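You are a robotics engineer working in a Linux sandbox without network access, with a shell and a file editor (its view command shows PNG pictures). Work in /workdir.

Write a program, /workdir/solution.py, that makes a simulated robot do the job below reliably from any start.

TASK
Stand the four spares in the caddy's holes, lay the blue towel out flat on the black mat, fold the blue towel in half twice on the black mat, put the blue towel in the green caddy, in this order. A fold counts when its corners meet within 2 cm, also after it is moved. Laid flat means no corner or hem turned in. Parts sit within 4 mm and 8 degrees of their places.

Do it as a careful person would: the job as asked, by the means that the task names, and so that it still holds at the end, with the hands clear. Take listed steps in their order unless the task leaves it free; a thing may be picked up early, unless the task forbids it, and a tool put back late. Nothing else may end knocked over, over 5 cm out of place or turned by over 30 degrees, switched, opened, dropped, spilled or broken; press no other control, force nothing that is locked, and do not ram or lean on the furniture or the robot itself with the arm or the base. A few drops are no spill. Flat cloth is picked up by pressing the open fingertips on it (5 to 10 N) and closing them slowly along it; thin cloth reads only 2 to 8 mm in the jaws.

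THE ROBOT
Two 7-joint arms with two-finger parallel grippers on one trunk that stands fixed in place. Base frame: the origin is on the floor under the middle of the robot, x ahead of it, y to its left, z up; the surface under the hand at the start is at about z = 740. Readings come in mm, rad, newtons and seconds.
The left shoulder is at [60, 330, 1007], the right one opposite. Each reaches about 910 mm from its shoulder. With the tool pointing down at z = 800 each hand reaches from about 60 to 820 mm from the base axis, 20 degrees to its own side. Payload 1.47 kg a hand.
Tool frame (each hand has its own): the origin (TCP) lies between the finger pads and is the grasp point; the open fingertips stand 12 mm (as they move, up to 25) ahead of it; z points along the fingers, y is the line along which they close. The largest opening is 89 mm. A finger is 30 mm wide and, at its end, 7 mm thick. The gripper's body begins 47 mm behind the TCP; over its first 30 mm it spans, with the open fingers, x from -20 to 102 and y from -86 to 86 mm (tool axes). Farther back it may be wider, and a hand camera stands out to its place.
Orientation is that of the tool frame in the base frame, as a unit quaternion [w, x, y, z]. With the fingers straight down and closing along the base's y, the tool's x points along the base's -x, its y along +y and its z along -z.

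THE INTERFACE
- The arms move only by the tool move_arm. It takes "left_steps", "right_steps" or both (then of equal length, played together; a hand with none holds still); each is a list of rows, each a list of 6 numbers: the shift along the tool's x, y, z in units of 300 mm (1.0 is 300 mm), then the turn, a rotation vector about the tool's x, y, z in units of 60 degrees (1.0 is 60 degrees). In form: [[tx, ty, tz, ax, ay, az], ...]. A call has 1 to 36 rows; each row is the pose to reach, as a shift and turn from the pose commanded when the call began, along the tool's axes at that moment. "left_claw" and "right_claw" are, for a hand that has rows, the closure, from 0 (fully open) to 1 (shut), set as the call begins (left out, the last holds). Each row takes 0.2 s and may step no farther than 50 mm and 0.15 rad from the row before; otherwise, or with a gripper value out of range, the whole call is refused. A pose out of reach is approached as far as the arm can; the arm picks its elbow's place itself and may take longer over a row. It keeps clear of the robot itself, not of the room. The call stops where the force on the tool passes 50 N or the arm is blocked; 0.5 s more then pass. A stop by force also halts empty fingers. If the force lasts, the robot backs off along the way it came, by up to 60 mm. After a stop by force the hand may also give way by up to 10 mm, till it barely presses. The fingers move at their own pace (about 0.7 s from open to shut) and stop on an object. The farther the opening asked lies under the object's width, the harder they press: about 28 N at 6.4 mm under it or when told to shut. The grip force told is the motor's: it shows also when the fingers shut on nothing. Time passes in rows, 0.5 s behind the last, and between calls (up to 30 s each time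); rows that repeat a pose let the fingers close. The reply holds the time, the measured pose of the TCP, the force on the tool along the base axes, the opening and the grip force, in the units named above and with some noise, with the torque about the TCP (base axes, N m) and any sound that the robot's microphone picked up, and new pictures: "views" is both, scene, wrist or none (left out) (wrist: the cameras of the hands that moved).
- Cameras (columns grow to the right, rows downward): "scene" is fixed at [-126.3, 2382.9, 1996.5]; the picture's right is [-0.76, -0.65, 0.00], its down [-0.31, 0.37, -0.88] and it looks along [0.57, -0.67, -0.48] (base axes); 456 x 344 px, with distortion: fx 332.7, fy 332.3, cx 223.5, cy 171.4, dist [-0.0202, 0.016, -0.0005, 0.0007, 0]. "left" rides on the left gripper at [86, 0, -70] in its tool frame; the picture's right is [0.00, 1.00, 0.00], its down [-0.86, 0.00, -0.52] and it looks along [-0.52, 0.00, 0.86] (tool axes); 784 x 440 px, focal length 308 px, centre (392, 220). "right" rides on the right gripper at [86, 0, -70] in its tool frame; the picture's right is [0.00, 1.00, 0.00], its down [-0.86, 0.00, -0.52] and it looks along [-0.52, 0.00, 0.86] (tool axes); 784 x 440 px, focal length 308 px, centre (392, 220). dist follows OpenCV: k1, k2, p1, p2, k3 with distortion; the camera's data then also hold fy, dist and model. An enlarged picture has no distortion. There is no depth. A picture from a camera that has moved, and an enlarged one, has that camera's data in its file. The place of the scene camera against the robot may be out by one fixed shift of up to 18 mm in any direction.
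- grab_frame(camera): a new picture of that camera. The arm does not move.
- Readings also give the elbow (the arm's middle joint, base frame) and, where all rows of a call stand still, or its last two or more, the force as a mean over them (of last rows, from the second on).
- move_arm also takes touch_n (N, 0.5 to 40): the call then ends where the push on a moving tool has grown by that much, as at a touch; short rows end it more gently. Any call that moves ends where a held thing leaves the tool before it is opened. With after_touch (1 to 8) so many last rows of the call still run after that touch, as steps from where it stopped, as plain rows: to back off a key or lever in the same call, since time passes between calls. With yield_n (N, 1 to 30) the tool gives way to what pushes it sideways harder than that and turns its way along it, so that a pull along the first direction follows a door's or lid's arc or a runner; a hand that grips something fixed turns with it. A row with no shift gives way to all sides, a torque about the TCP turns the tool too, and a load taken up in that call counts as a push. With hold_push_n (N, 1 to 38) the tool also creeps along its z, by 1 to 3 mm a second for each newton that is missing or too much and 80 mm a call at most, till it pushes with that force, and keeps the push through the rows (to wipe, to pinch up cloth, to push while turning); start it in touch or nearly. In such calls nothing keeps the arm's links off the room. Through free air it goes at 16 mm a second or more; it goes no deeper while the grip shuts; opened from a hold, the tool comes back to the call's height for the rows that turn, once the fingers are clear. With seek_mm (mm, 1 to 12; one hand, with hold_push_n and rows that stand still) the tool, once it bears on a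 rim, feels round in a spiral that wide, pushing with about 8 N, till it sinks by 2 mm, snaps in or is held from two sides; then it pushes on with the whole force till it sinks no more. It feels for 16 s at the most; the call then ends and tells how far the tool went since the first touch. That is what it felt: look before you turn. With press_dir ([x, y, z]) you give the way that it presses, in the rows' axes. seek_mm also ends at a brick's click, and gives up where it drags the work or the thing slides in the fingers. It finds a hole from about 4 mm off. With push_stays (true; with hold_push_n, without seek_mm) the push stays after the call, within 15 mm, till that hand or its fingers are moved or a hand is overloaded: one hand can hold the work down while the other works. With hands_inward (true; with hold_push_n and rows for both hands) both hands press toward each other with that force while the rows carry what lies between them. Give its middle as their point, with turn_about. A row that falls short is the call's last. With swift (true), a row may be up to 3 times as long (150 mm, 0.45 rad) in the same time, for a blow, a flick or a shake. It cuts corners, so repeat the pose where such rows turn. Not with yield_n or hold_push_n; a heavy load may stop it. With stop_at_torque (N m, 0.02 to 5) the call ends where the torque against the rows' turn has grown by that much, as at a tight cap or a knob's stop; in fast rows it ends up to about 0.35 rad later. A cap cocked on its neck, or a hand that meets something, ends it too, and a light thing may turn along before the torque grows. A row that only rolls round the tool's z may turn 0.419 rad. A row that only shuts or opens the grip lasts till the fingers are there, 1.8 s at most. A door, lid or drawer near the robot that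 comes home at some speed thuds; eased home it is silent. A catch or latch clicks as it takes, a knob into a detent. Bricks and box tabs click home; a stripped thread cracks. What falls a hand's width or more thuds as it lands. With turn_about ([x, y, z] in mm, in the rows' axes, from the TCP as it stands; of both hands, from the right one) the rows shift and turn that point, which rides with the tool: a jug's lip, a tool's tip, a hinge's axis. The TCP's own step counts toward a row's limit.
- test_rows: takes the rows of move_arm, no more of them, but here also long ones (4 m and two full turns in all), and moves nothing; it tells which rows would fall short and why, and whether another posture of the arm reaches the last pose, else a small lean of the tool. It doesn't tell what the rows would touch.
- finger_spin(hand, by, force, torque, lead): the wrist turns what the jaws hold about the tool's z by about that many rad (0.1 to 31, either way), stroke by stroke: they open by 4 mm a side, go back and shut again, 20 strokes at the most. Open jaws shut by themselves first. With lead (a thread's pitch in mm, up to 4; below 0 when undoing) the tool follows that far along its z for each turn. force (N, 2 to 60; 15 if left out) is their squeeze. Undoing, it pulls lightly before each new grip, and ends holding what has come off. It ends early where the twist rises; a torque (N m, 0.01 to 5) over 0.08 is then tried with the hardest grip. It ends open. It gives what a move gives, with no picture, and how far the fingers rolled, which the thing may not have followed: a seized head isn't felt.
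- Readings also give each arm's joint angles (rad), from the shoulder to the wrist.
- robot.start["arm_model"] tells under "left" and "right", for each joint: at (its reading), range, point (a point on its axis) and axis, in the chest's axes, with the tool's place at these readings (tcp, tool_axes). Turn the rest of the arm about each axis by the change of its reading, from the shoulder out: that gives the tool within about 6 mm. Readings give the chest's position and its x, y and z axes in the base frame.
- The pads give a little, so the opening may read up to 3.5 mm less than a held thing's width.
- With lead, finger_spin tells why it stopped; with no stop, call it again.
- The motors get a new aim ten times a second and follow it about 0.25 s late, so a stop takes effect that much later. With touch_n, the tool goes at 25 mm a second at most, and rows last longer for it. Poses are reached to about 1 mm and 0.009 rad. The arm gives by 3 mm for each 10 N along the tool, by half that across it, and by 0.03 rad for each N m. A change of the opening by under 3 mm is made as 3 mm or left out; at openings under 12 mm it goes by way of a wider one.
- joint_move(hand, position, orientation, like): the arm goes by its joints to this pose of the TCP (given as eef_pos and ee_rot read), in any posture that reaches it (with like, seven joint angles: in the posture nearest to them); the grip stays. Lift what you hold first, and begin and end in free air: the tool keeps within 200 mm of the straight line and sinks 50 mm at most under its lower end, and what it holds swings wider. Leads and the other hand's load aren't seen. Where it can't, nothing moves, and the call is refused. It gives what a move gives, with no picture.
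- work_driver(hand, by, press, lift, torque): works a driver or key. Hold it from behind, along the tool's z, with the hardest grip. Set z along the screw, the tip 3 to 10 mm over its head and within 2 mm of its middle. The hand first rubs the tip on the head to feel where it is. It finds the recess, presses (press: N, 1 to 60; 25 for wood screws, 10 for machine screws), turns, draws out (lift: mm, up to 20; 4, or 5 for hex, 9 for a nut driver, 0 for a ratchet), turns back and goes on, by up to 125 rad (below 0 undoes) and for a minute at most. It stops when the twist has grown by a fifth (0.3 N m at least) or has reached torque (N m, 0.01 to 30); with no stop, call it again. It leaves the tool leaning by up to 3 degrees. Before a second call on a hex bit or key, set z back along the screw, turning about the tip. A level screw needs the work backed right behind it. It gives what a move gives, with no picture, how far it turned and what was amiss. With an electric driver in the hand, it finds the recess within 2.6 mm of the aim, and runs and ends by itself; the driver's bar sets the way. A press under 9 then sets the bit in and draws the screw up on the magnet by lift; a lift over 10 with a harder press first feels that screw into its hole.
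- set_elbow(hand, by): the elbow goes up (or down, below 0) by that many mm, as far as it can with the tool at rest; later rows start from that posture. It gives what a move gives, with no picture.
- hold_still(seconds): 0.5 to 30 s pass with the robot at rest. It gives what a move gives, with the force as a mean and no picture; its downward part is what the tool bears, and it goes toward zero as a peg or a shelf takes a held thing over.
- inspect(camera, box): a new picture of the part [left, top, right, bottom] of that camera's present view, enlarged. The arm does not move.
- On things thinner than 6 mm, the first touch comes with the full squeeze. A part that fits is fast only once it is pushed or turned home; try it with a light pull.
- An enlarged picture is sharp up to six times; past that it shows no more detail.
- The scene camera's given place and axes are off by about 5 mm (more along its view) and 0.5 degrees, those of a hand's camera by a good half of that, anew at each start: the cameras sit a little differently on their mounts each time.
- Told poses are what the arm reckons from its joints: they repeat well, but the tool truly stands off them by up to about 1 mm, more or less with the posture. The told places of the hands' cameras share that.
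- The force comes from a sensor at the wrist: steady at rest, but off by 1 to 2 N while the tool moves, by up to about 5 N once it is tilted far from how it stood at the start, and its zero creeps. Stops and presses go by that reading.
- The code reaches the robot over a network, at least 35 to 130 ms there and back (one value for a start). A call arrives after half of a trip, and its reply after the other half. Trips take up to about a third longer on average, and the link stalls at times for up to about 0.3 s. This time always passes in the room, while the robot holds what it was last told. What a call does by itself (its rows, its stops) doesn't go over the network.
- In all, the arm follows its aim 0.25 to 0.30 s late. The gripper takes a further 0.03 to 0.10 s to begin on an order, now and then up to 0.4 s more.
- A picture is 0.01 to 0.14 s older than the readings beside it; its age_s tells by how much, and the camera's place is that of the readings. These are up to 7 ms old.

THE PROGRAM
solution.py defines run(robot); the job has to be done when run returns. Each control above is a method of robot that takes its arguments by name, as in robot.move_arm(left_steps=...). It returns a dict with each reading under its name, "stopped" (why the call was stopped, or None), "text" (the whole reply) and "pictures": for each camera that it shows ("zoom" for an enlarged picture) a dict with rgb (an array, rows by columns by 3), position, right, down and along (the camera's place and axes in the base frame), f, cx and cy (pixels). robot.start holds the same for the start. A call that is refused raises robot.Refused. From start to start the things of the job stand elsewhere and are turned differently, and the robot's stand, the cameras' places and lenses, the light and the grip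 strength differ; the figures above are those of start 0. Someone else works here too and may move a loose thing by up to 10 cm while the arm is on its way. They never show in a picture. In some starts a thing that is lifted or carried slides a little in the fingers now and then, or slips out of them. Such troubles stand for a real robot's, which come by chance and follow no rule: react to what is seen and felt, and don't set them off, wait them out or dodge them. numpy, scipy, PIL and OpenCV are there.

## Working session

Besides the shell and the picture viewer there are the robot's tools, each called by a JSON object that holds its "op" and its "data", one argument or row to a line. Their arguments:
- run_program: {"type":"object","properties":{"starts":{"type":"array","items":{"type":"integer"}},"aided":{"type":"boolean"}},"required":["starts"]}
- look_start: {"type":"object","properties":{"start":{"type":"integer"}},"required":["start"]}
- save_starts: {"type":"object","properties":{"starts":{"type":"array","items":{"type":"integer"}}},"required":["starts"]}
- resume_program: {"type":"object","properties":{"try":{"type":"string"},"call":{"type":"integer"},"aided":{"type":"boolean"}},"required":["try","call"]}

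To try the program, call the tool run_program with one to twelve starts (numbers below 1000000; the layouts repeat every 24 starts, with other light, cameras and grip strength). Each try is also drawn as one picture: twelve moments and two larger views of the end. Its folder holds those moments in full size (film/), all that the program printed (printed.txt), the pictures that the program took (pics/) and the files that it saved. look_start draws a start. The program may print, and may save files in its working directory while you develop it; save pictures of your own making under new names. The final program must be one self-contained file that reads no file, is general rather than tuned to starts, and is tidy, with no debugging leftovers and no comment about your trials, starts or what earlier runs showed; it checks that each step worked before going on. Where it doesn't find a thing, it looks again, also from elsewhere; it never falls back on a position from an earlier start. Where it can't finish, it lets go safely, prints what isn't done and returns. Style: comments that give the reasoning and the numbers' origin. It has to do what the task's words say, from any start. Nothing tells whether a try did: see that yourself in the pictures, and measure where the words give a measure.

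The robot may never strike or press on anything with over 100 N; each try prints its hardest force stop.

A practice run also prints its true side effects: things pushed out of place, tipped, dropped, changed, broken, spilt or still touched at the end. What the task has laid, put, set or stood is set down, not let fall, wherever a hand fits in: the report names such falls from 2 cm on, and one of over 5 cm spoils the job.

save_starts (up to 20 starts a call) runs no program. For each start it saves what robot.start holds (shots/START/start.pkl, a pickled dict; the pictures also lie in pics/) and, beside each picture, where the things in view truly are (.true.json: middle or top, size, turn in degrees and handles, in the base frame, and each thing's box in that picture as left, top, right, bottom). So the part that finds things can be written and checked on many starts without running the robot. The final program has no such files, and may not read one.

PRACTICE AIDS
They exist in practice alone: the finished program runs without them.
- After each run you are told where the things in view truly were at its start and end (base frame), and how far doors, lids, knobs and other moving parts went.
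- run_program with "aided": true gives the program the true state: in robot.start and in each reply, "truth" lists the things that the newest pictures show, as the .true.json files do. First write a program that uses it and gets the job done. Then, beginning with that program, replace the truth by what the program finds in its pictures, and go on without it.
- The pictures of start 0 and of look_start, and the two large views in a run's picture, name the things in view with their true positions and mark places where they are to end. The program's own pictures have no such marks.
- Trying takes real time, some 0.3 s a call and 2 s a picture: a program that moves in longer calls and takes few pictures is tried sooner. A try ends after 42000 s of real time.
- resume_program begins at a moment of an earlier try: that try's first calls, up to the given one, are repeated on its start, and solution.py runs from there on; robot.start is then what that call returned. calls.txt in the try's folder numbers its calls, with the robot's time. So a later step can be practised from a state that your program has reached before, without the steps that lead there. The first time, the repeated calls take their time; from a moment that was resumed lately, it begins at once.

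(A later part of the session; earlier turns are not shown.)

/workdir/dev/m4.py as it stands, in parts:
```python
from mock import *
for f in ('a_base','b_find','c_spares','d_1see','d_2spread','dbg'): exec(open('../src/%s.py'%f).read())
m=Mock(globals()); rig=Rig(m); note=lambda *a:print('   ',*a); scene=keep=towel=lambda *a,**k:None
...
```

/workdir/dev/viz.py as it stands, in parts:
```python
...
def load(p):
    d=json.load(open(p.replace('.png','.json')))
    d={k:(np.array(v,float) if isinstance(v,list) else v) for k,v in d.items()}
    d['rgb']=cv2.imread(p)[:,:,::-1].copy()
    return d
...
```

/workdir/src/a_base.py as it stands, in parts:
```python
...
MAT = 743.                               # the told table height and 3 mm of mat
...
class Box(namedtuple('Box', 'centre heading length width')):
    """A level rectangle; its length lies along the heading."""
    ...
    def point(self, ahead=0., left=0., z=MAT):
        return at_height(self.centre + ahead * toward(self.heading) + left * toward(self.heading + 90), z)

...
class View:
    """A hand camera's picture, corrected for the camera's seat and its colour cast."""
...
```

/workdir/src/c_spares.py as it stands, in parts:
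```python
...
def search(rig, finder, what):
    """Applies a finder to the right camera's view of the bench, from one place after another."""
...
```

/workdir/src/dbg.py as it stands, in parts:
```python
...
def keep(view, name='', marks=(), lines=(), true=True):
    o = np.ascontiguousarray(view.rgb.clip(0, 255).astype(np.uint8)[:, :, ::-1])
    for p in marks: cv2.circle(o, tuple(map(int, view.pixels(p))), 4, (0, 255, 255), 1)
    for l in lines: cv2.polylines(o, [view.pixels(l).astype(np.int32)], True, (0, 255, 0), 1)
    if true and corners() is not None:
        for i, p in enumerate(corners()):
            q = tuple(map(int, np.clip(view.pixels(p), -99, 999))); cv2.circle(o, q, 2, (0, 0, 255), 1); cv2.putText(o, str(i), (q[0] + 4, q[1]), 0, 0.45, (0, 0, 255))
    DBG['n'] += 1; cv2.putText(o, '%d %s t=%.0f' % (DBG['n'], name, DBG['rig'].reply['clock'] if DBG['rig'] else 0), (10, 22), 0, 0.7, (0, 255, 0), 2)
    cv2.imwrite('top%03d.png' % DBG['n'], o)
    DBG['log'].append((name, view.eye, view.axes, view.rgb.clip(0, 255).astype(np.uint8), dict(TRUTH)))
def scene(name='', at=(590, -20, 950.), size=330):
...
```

View /tmp/a.png

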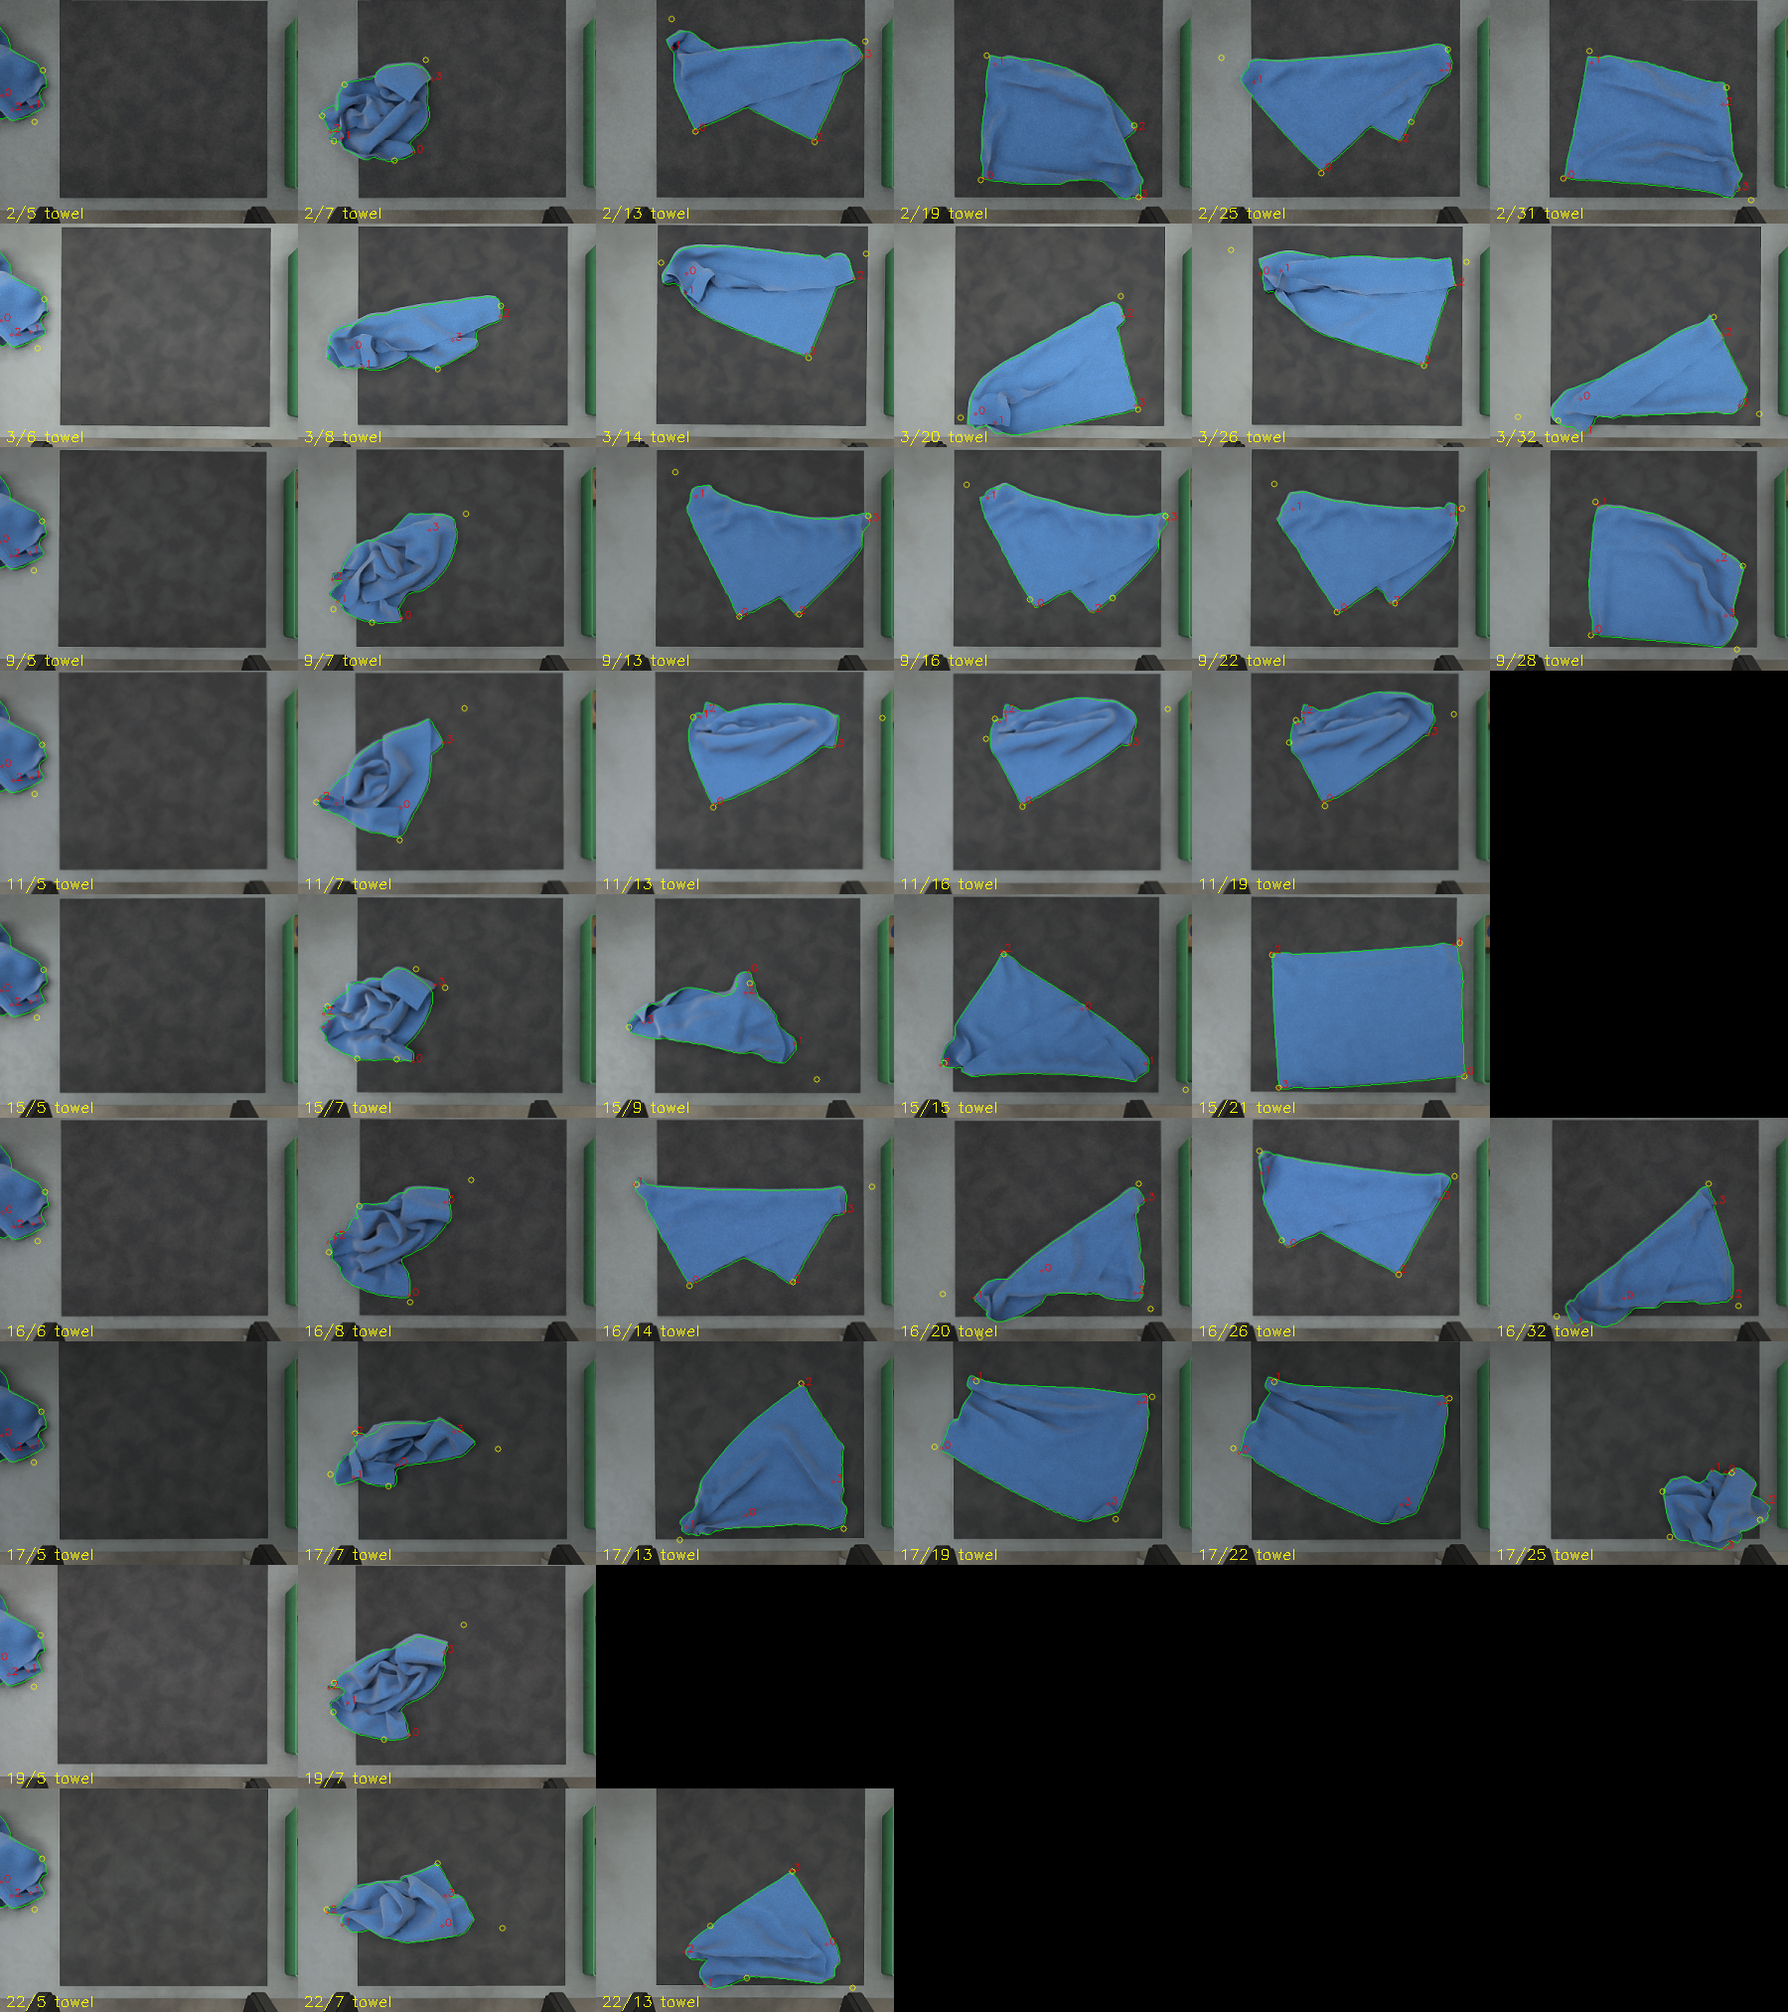

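```bash
cd /workdir/dev; python3 tc.py 056_start2,056_start16,056_start9 'pinch|hung|opened' 5 380 '6:11'; cp /tmp/a.png /tmp/b.png; python3 tc.py 056_start17,056_start11,056_start15 'pinch|hung|opened' 5 380 '-5:'; python3 -c "
import cv2,numpy as np
a=cv2.imread('/tmp/b.png');b=cv2.imread('/tmp/a.png');cv2.imwrite('/tmp/a.png',np.vstack([a,b]))"; for s in 2 16 9 17 15; do echo == $s; sed -n '/SPARES DONE/,$p' ../runs/056_start$s/notes.txt | grep -E "pinch|span|SETB|ELBOW|lay back|draw on" | cut -c1-48 | awk '{$1="";printf "%s |",$0}'; echo; done
```

```text
20
15
== 2
 #98 pinch [4.4] | #114 pinch [4.8, 3.6] | #116 span 283.6 [4.8, 3.6] [0.1, -2.3, -0.2] | #119 span 283.6 [4.8, 3.6] [0.1, -2.4, -0.3] | #120 draw on | #139 pinch [2.8, 4.0] | #141 span 261.4 [2.8, 3.6] [-0.4, -2.3, 0.2] | #144 span 261.4 [2.8, 3.6] [-0.6, -1.8, 0.2] | #145 lay back | #164 pinch [2.4, 3.6] | #166 span 341.1 [2.4, 3.6] [0.0, -1.7, 0.5] | #169 span 342.2 [2.4, 3.6] [0.0, -2.0, 0.4] | #170 draw on | #189 pinch [2.4, 4.0] | #191 span 258.6 [2.4, 4.0] [-0.3, -1.4, 0.2] | #194 span 259.1 [2.4, 4.0] [-0.3, -1.7, 0.3] | #195 lay back |
== 16
 #111 pinch [4.0] | #127 pinch [3.1, 2.7] | #129 span 356.0 [3.1, 2.7] [0.2, -2.9, 0.1] | #132 span 358.5 [3.6, 2.7] [0.1, -3.2, -0.1] | #133 draw on | #152 pinch [2.7, 2.7] | #154 span 280.3 [2.7, 2.7] [0.0, -2.6, 0.2] | #157 span 280.7 [2.7, 2.7] [0.4, -3.0, -0.1] | #158 lay back | #177 pinch [2.1, 3.6] | #179 span 310.5 [2.1, 3.6] [-0.6, -2.8, -0.1 | #182 span 311.0 [2.1, 3.6] [-0.3, -2.8, -0.1 | #183 draw on | #202 pinch [6.7, 2.7] | #204 span 265.7 [3.6, 2.7] [0.7, -2.7, 0.1] | #207 span 265.1 [3.6, 2.7] [0.6, -2.3, 0.2] | #208 lay back |
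== 9
 #98 pinch [4.1] | #114 pinch [10.0, 2.7] | #116 span 330.3 [8.8, 2.7] [-0.1, -2.2, 0.1] | #119 span 333.2 [9.2, 3.2] [-0.2, -2.7, 0.0] | #120 draw on | #140 SETBACK a move was stopped (stopped in | #153 pinch [2.7, 4.8] | #155 span 302.5 [2.7, 4.8] [-0.1, -2.7, 0.0] | #158 span 303.9 [2.7, 4.8] [-0.2, -3.2, -0.1 | #159 draw on | #179 pinch [2.4, 3.6] | #181 span 211.6 [2.4, 3.6] [-0.6, -2.1, -0.2 | #184 span 211.7 [2.4, 3.6] [-0.3, -2.5, -0.4 | #185 lay back |
== 17
 #98 pinch [3.8] | #114 pinch [4.5, 2.9] | #116 span 254.2 [4.5, 2.9] [0.6, -1.8, 0.1] | #119 span 259.5 [4.5, 2.9] [0.4, -2.3, 0.3] | #120 lay back | #140 pinch [3.8, 1.9] | #142 span 287.7 [3.8, 1.9] [0.4, -2.1, 0.1] | #145 span 288.0 [3.8, 2.6] [0.4, -2.1, 0.1] | #146 draw on | #166 SETBACK a move was stopped (stopped in | #179 pinch [1.3, 2.9] | #181 SETBACK the left hand has no cloth in i |
== 15
 #98 pinch [4.1] | #114 pinch [3.0] | #130 pinch [4.1, 3.7] | #132 span 281.6 [4.1, 3.7] [-0.4, -2.7, -0.2 | #135 span 283.1 [4.1, 3.7] [-0.3, -2.9, -0.4 | #136 lay back | #156 pinch [1.5, 3.0] | #158 span 288.8 [1.5, 3.0] [0.3, -2.5, -0.2] | #161 span 288.5 [1.5, 3.0] [0.2, -2.5, -0.4] | #162 draw on |
```

View /tmp/a.png

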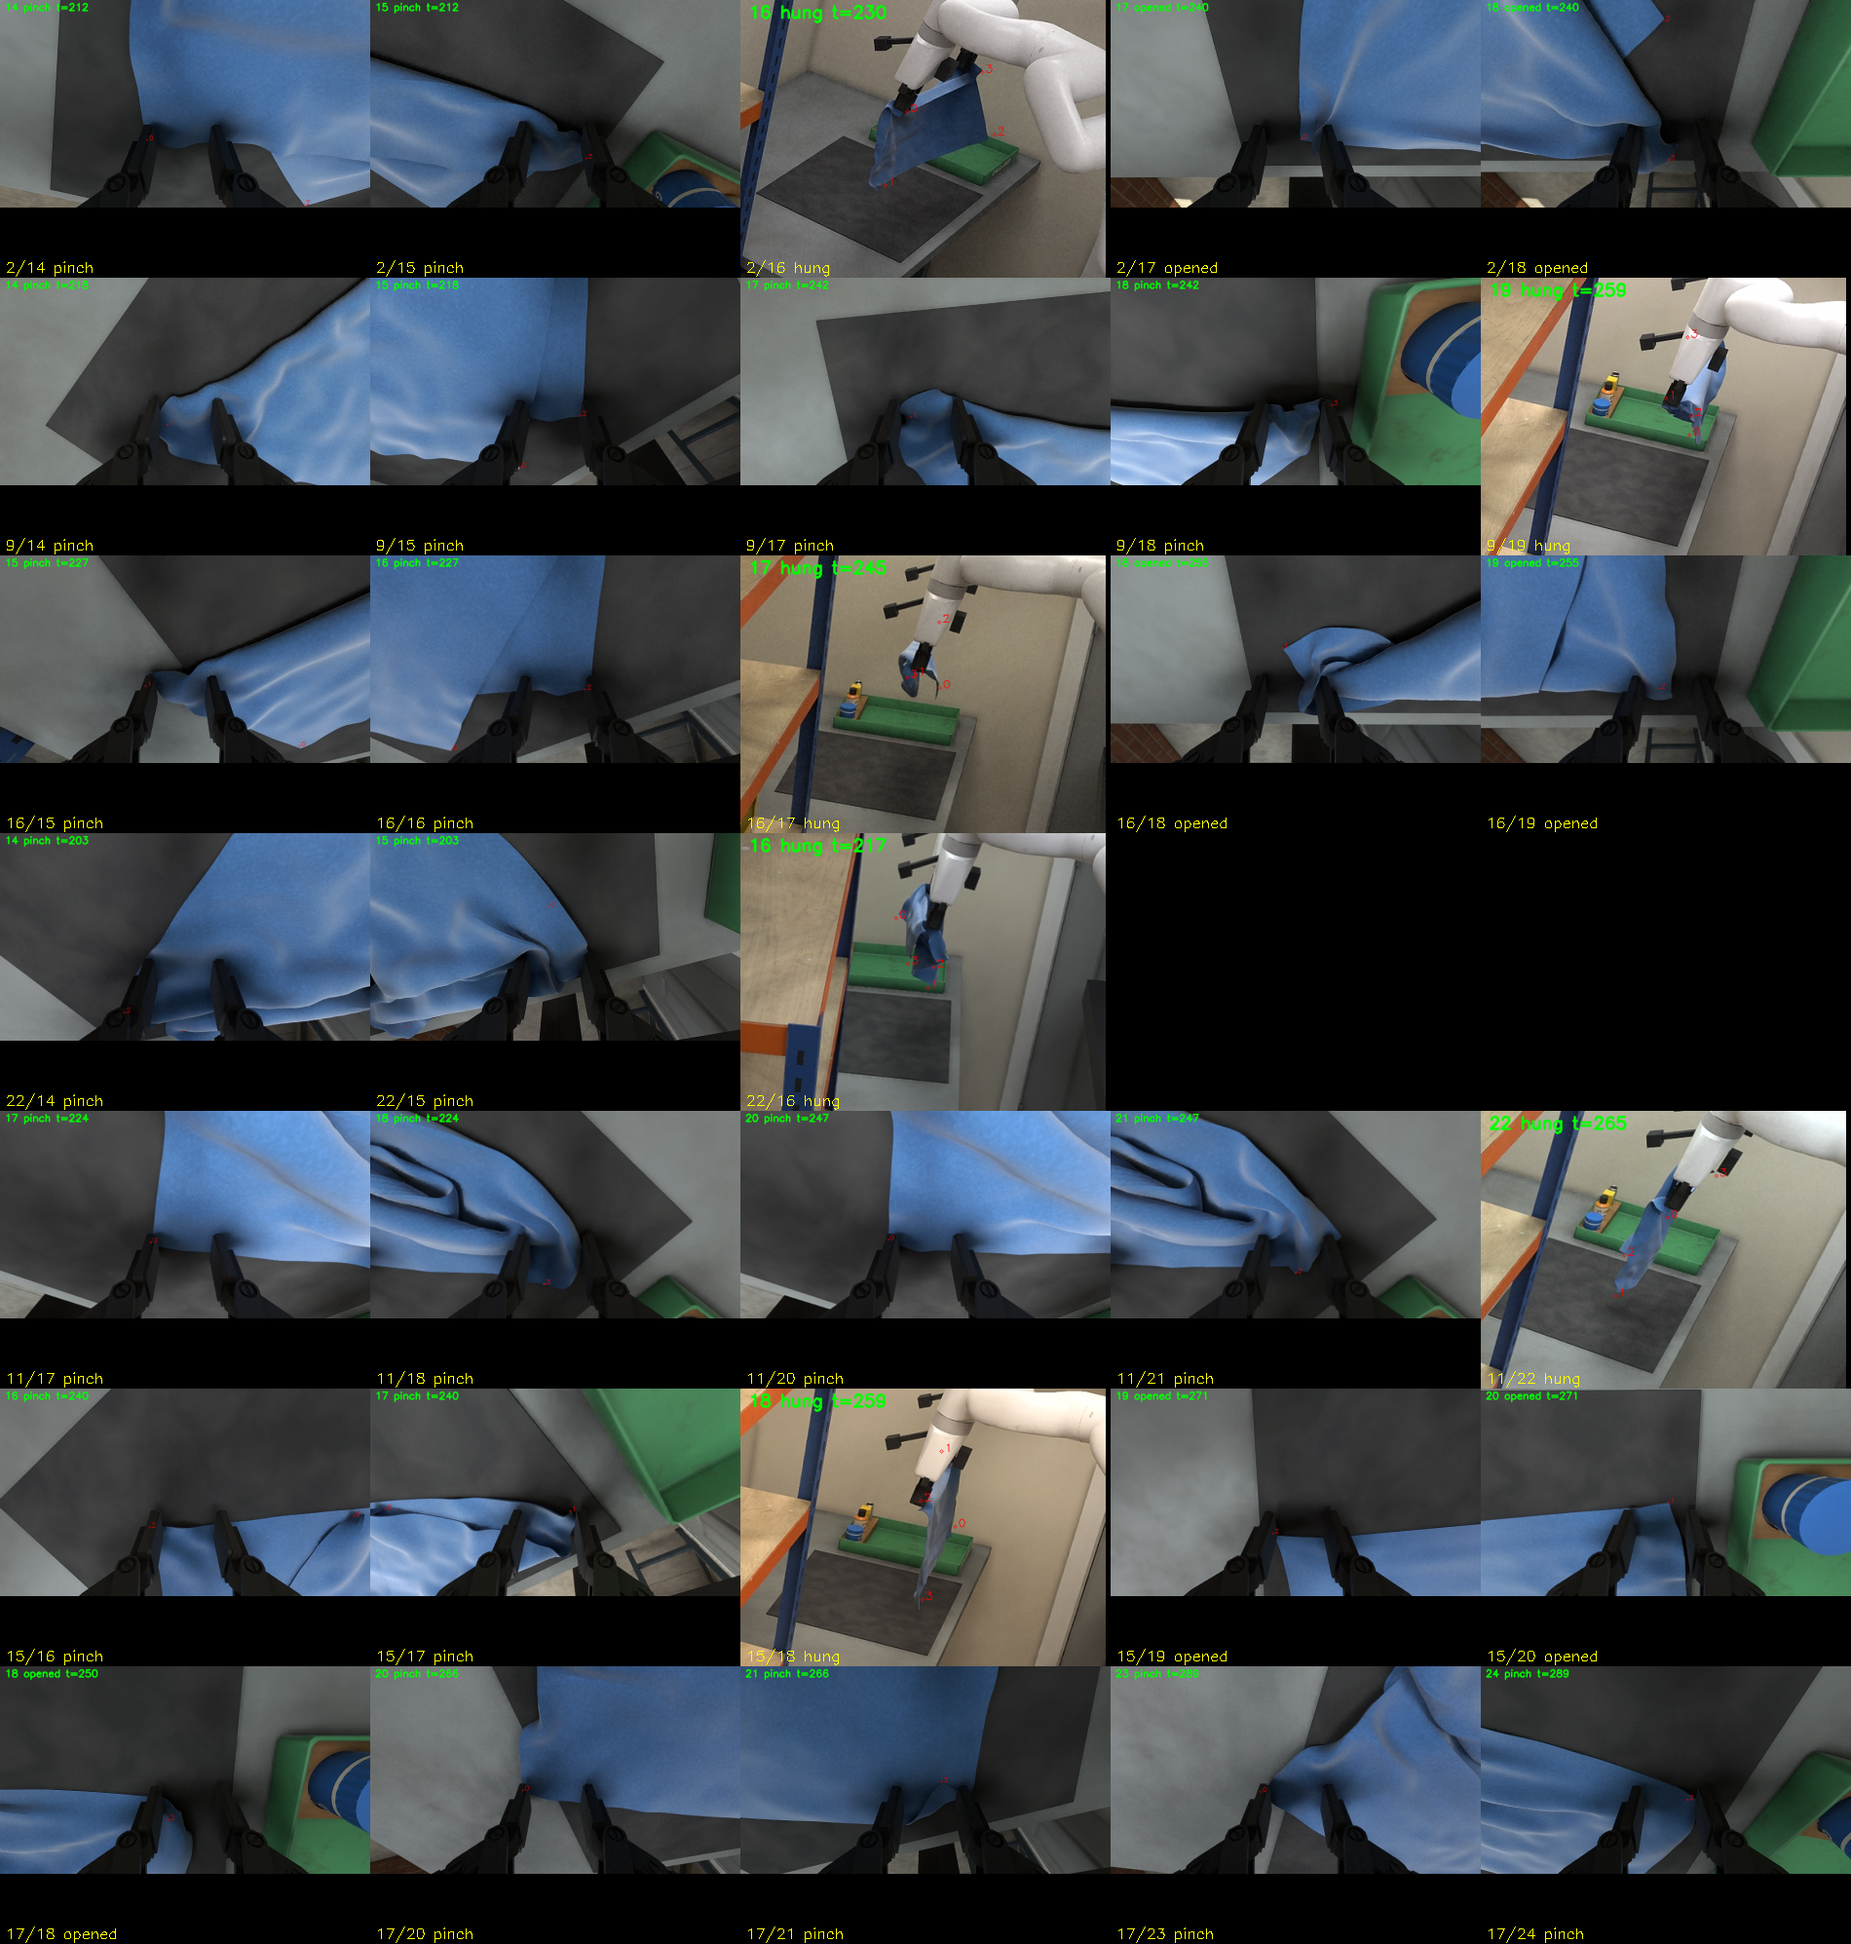

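```bash
cd /workdir/runs; for s in 2 15 16; do grep -E "opened|hung" 056_start$s/notes.txt | sed 's/array//g' | cut -c1-170 | tail -n 6; grep -A8 -E "^(16[3-9]|17[0-2]) " 056_start$s/calls.txt | head -0; done; sed -n 163,175p 056_start15/calls.txt; cd ../dev; python3 - <<'E'
import cv2,glob,numpy as np,pickle
ps=sorted(glob.glob('/workdir/runs/056_start13/pics/*right.png'));print(ps)
L=pickle.load(open('/workdir/runs/056_start15/log.pkl','rb'))
a=cv2.imread(ps[1]); b=L[-1][3][:,:,::-1]
cv2.imwrite('/tmp/a.png',np.hstack([a,cv2.resize(b[60:280,230:622],None,fx=2,fy=2,interpolation=cv2.INTER_CUBIC)]))
E
```

```text
271 #170 TOWEL hung [[544, 51, 938], [572, 150, 1089], [613, -115, 943], [598, -199, 1081]] 1119
283 #177 opened [(([735.7, 124.6, 772.7]), [-0.2, 0.1, 0.7]), (([ 736. , -250.7,  771.3]), [0.3, 1.5, 1.4])]
283 #177 TOWEL opened [[557, -21, 744], [722, 106, 744], [611, -166, 744], [743, -246, 744]] 771
312 #195 TOWEL hung [[592, 119, 1075], [589, 112, 905], [553, -159, 929], [560, -155, 1088]] 1118
322 #202 opened [(([548.2,  61.8, 768.5]), [0.4, -0.5, 1.5]), (([ 548.2, -231. ,  768.7]), [-0.7, 1.2, 1.6])]
322 #202 TOWEL opened [[544, 81, 744], [758, 32, 744], [681, -215, 744], [522, -244, 746]] 772
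215 #136 TOWEL hung [[685, -68, 1028], [612, -178, 1068], [691, 71, 900], [609, 100, 1121]] 1121
225 #143 opened [(([545. ,  72.2, 771.8]), [-0.5, -0.8, 0.0]), (([ 544.6, -245.2,  771.4]), [0.0, 0.1, 0.1])]
225 #143 TOWEL opened [[649, -135, 745], [564, -251, 744], [770, 16, 744], [557, 93, 786]] 786
259 #162 TOWEL hung [[548, -212, 888], [610, -173, 1077], [589, 135, 1080], [543, 122, 852]] 1101
271 #169 opened [(([764.1,  75.1, 770. ]), [-0.2, -1.3, 1.5]), (([ 763.5, -248.8,  770.5]), [0.3, 1.7, 1.6])]
271 #169 TOWEL opened [[546, -291, 749], [787, -256, 744], [757, 98, 743], [504, 55, 746]] 754
284 #183 TOWEL hung [[605, 90, 978], [634, 170, 1086], [571, -118, 935], [564, -177, 1097]] 1127
295 #190 opened [(([748.6,  93.6, 772.7]), [0.1, -1.6, 2.5]), (([ 749.3, -251.6,  773. ]), [-0.5, 0.5, -0.2])]
295 #190 TOWEL opened [[635, 46, 744], [771, 94, 744], [586, -161, 744], [724, -242, 745]] 789
328 #208 TOWEL hung [[516, 33, 1015], [560, 148, 1084], [597, -159, 1076], [653, -127, 920]] 1131
338 #215 opened [(([543. ,  65.8, 774.9]), [-0.1, -0.3, 0.4]), (([ 543.3, -234.6,  772.9]), [-0.4, 0.3, 0.2])]
338 #215 TOWEL opened [[538, -25, 754], [488, 69, 741], [541, -227, 744], [716, -197, 745]] 795
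163 263.5 s move_arm
164 267.2 s move_arm
165 268.7 s move_arm
166 269.7 s move_arm
167 270.9 s move_arm
168 271.0 s grab_frame
169 271.1 s grab_frame
170 272.4 s move_arm
171 273.7 s move_arm
172 276.3 s joint_move
173 278.1 s joint_move
174 279.3 s move_arm
175 279.4 s grab_frame
['/workdir/runs/056_start13/pics/000_right.png', '/workdir/runs/056_start13/pics/005_right.png', '/workdir/runs/056_start13/pics/009_right.png', '/workdir/runs/056_start13/pics/012_right.png', '/workdir/runs/056_start13/pics/014_right.png', '/workdir/runs/056_start13/pics/016_right.png', '/workdir/runs/056_start13/pics/019_right.png']
```

View /tmp/a.png

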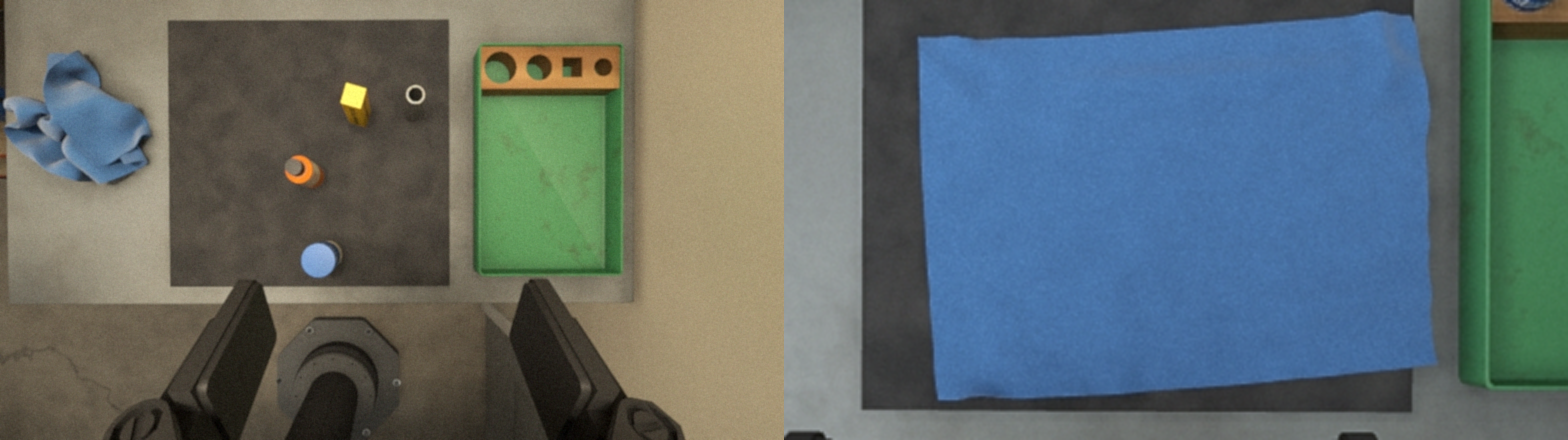

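```bash
cd /workdir/dev; cat > pin.py <<'E'
import pickle,glob,sys,re,numpy as np
np.set_printoptions(precision=0,suppress=True)
l=np.radians(31); T=np.array([[0,1,0],[-np.cos(l),0,-np.sin(l)],[-np.sin(l),0,np.cos(l)]])
for d in sorted(glob.glob(f'/workdir/runs/{sys.argv[1]}*')):
    try: L=pickle.load(open(d+'/log.pkl','rb'))
    except: continue
    res=[]
    for ln in open(d+'/notes.txt'):
        m=re.search(r' pinch \[(.*)\]',ln)
        if m: res+= m.group(1).split(', ')
        elif 'SETBACK' in ln and 'row' in ln and 'left the tool' in ln: res+=['FAIL' if 'left hand' in ln else '-','FAIL' if 'right hand' in ln else '-']
    k=0
    for i,(n,eye,A,rgb,tr) in enumerate(L):
        if n=='pinch':
            R=A@T; p=eye-R@np.array([86,0,-70.]); c=(np.array(tr['blue towel']['own_corners'])-p)@R; j=np.linalg.norm(c[:,:2],axis=1).argmin()
            z=tr['blue towel']['own_corners'][j][2]
            if z<747 and np.linalg.norm(c[j,:2])<60: print(d[-7:],i+1,'c%d'%j,c[j,:2],z,res[k] if k<len(res) else '?')
            k+=1
E
python3 pin.py 056
```

```text
start11 14 c0 [ -1. -29.] 744.0 FAIL
start11 15 c3 [-56.  -5.] 744.0 -
start11 17 c0 [ -1. -30.] 744.0 FAIL
start11 18 c3 [-51. -11.] 745.0 -
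start11 20 c0 [  3. -32.] 744.0 2.8
start11 21 c3 [-34.   0.] 746.0 4.0
start15 8 c3 [41. 11.] 744.0 3.0
start15 11 c1 [27. 29.] 744.0 3.7
start15 16 c2 [-11. -33.] 745.0 1.5
start15 17 c1 [ 6. 13.] 744.0 3.0
start16 9 c2 [ 23. -13.] 742.0 3.1
start16 10 c3 [-26.  17.] 744.0 2.7
start16 15 c1 [ -8. -38.] 741.0 2.7
start16 16 c2 [-6. 27.] 744.0 2.7
start16 22 c3 [-28.  24.] 744.0 3.6
start16 27 c1 [-47. -13.] 744.0 6.7
start16 28 c2 [ 0. 31.] 744.0 2.7
start17 9 c3 [33.  1.] 744.0 2.9
start17 20 c0 [  1. -30.] 741.0 FAIL
start17 21 c3 [18. 13.] 746.0 -
start17 23 c0 [ -1. -32.] 741.0 1.3
start17 24 c2 [-2. 19.] 744.0 2.9
start19 9 c3 [-5. 15.] 744.0 3.0
_start2 9 c3 [-27.  46.] 744.0 3.6
_start2 14 c0 [ -8. -34.] 744.0 2.8
_start2 15 c3 [-34.  31.] 744.0 4.0
_start2 20 c1 [-18. -17.] 744.0 2.4
_start2 21 c3 [-1. 30.] 744.0 3.6
_start2 26 c0 [ -6. -32.] 744.0 2.4
_start2 27 c3 [-22.  -3.] 744.0 4.0
start22 8 c1 [-28.  -9.] 741.0 2.3
start22 9 c0 [ -7. -26.] 744.0 5.2
start22 15 c0 [52. -5.] 744.0 4.1
_start3 7 c0 [26. -5.] 741.0 6.0
_start3 9 c0 [ 0. 16.] 742.0 6.4
_start3 10 c2 [-26.  21.] 744.0 2.3
_start3 16 c3 [ 0. 26.] 744.0 2.8
_start3 22 c2 [-31.  26.] 744.0 3.2
_start3 28 c3 [ 0. 25.] 744.0 2.8
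_start9 8 c1 [  2. -24.] 746.0 10.0
_start9 9 c3 [ -7. -20.] 744.0 2.7
_start9 14 c1 [-22. -17.] 744.0 -
_start9 15 c2 [-8. 23.] 744.0 FAIL
_start9 17 c1 [-13. -14.] 744.0 2.7
_start9 18 c3 [ 3. 32.] 743.0 4.8
_start9 23 c0 [ -2. -28.] 745.0 2.4
_start9 24 c3 [-3. 11.] 746.0 3.6
```

```bash
cd /workdir/dev; cat > lg.py <<'E'
import pickle,glob,numpy as np,cv2
for f in ('a_base','b_find','c_spares','d_1see','d_2spread','dbg'): exec(open('/workdir/src/%s.py'%f).read())
note=keep=towel=scene=lambda *a,**k:None
mat=Box(np.array([690,-85,MAT]),0,370,390)
def views(pat,name='towel'):
    for d in sorted(d for p in pat.split(',') for d in glob.glob(f'/workdir/runs/{p}*')):
        try: L=pickle.load(open(d+'/log.pkl','rb'))
        except Exception: continue
        for i,l in enumerate(L):
            n,eye,A,rgb,tr=l[:5]
            if n==name:
                f,c=l[5] if len(l)>5 else (308,(392,220))
                yield d[-11:].split('/')[-1].replace('_start','.')+'/%d'%(i+1),View(dict(right=A[:,0],down=A[:,1],along=A[:,2],position=eye,f=f,cx=c[0],cy=c[1],rgb=rgb)),tr
AREA=mat._replace(centre=mat.point(0, 90), length=mat.length + 160, width=mat.width + 270)
def sheet(ims,cols):
    ims=list(ims)
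    while len(ims)%cols: ims.append(ims[0]*0)
    cv2.imwrite('/tmp/a.png',np.vstack([np.hstack(ims[i:i+cols]) for i in range(0,len(ims),cols)]))
E
sed -i "s/dict(TRUTH)))/dict(TRUTH), (view.focal, view.middle)))/" ../src/dbg.py
python3 - <<'E'
exec(open('/workdir/dev/lg.py').read())
ims=[]
for n,v,tr in views('053,056'):
    if n.split('.')[-1] in ('1/8','5/8','1/12','2/13','2/25','9/13','16/14','16/26','15/15') :
        g=np.log(v.rgb[...,1:].mean(2)+10); e=cv2.GaussianBlur(g,(0,0),2.5)-cv2.GaussianBlur(g,(0,0),0.9)
        a=v.rgb.clip(0,255).astype(np.uint8)[20:240,220:560,::-1]; b=cv2.cvtColor((128+e*2500).clip(0,255).astype(np.uint8)[20:240,220:560],cv2.COLOR_GRAY2BGR)
        im=np.hstack([a,b]); cv2.putText(im,n,(5,15),0,0.5,(0,255,255)); ims.append(im)
sheet(ims,3)
E
```

```text
(no output)
```

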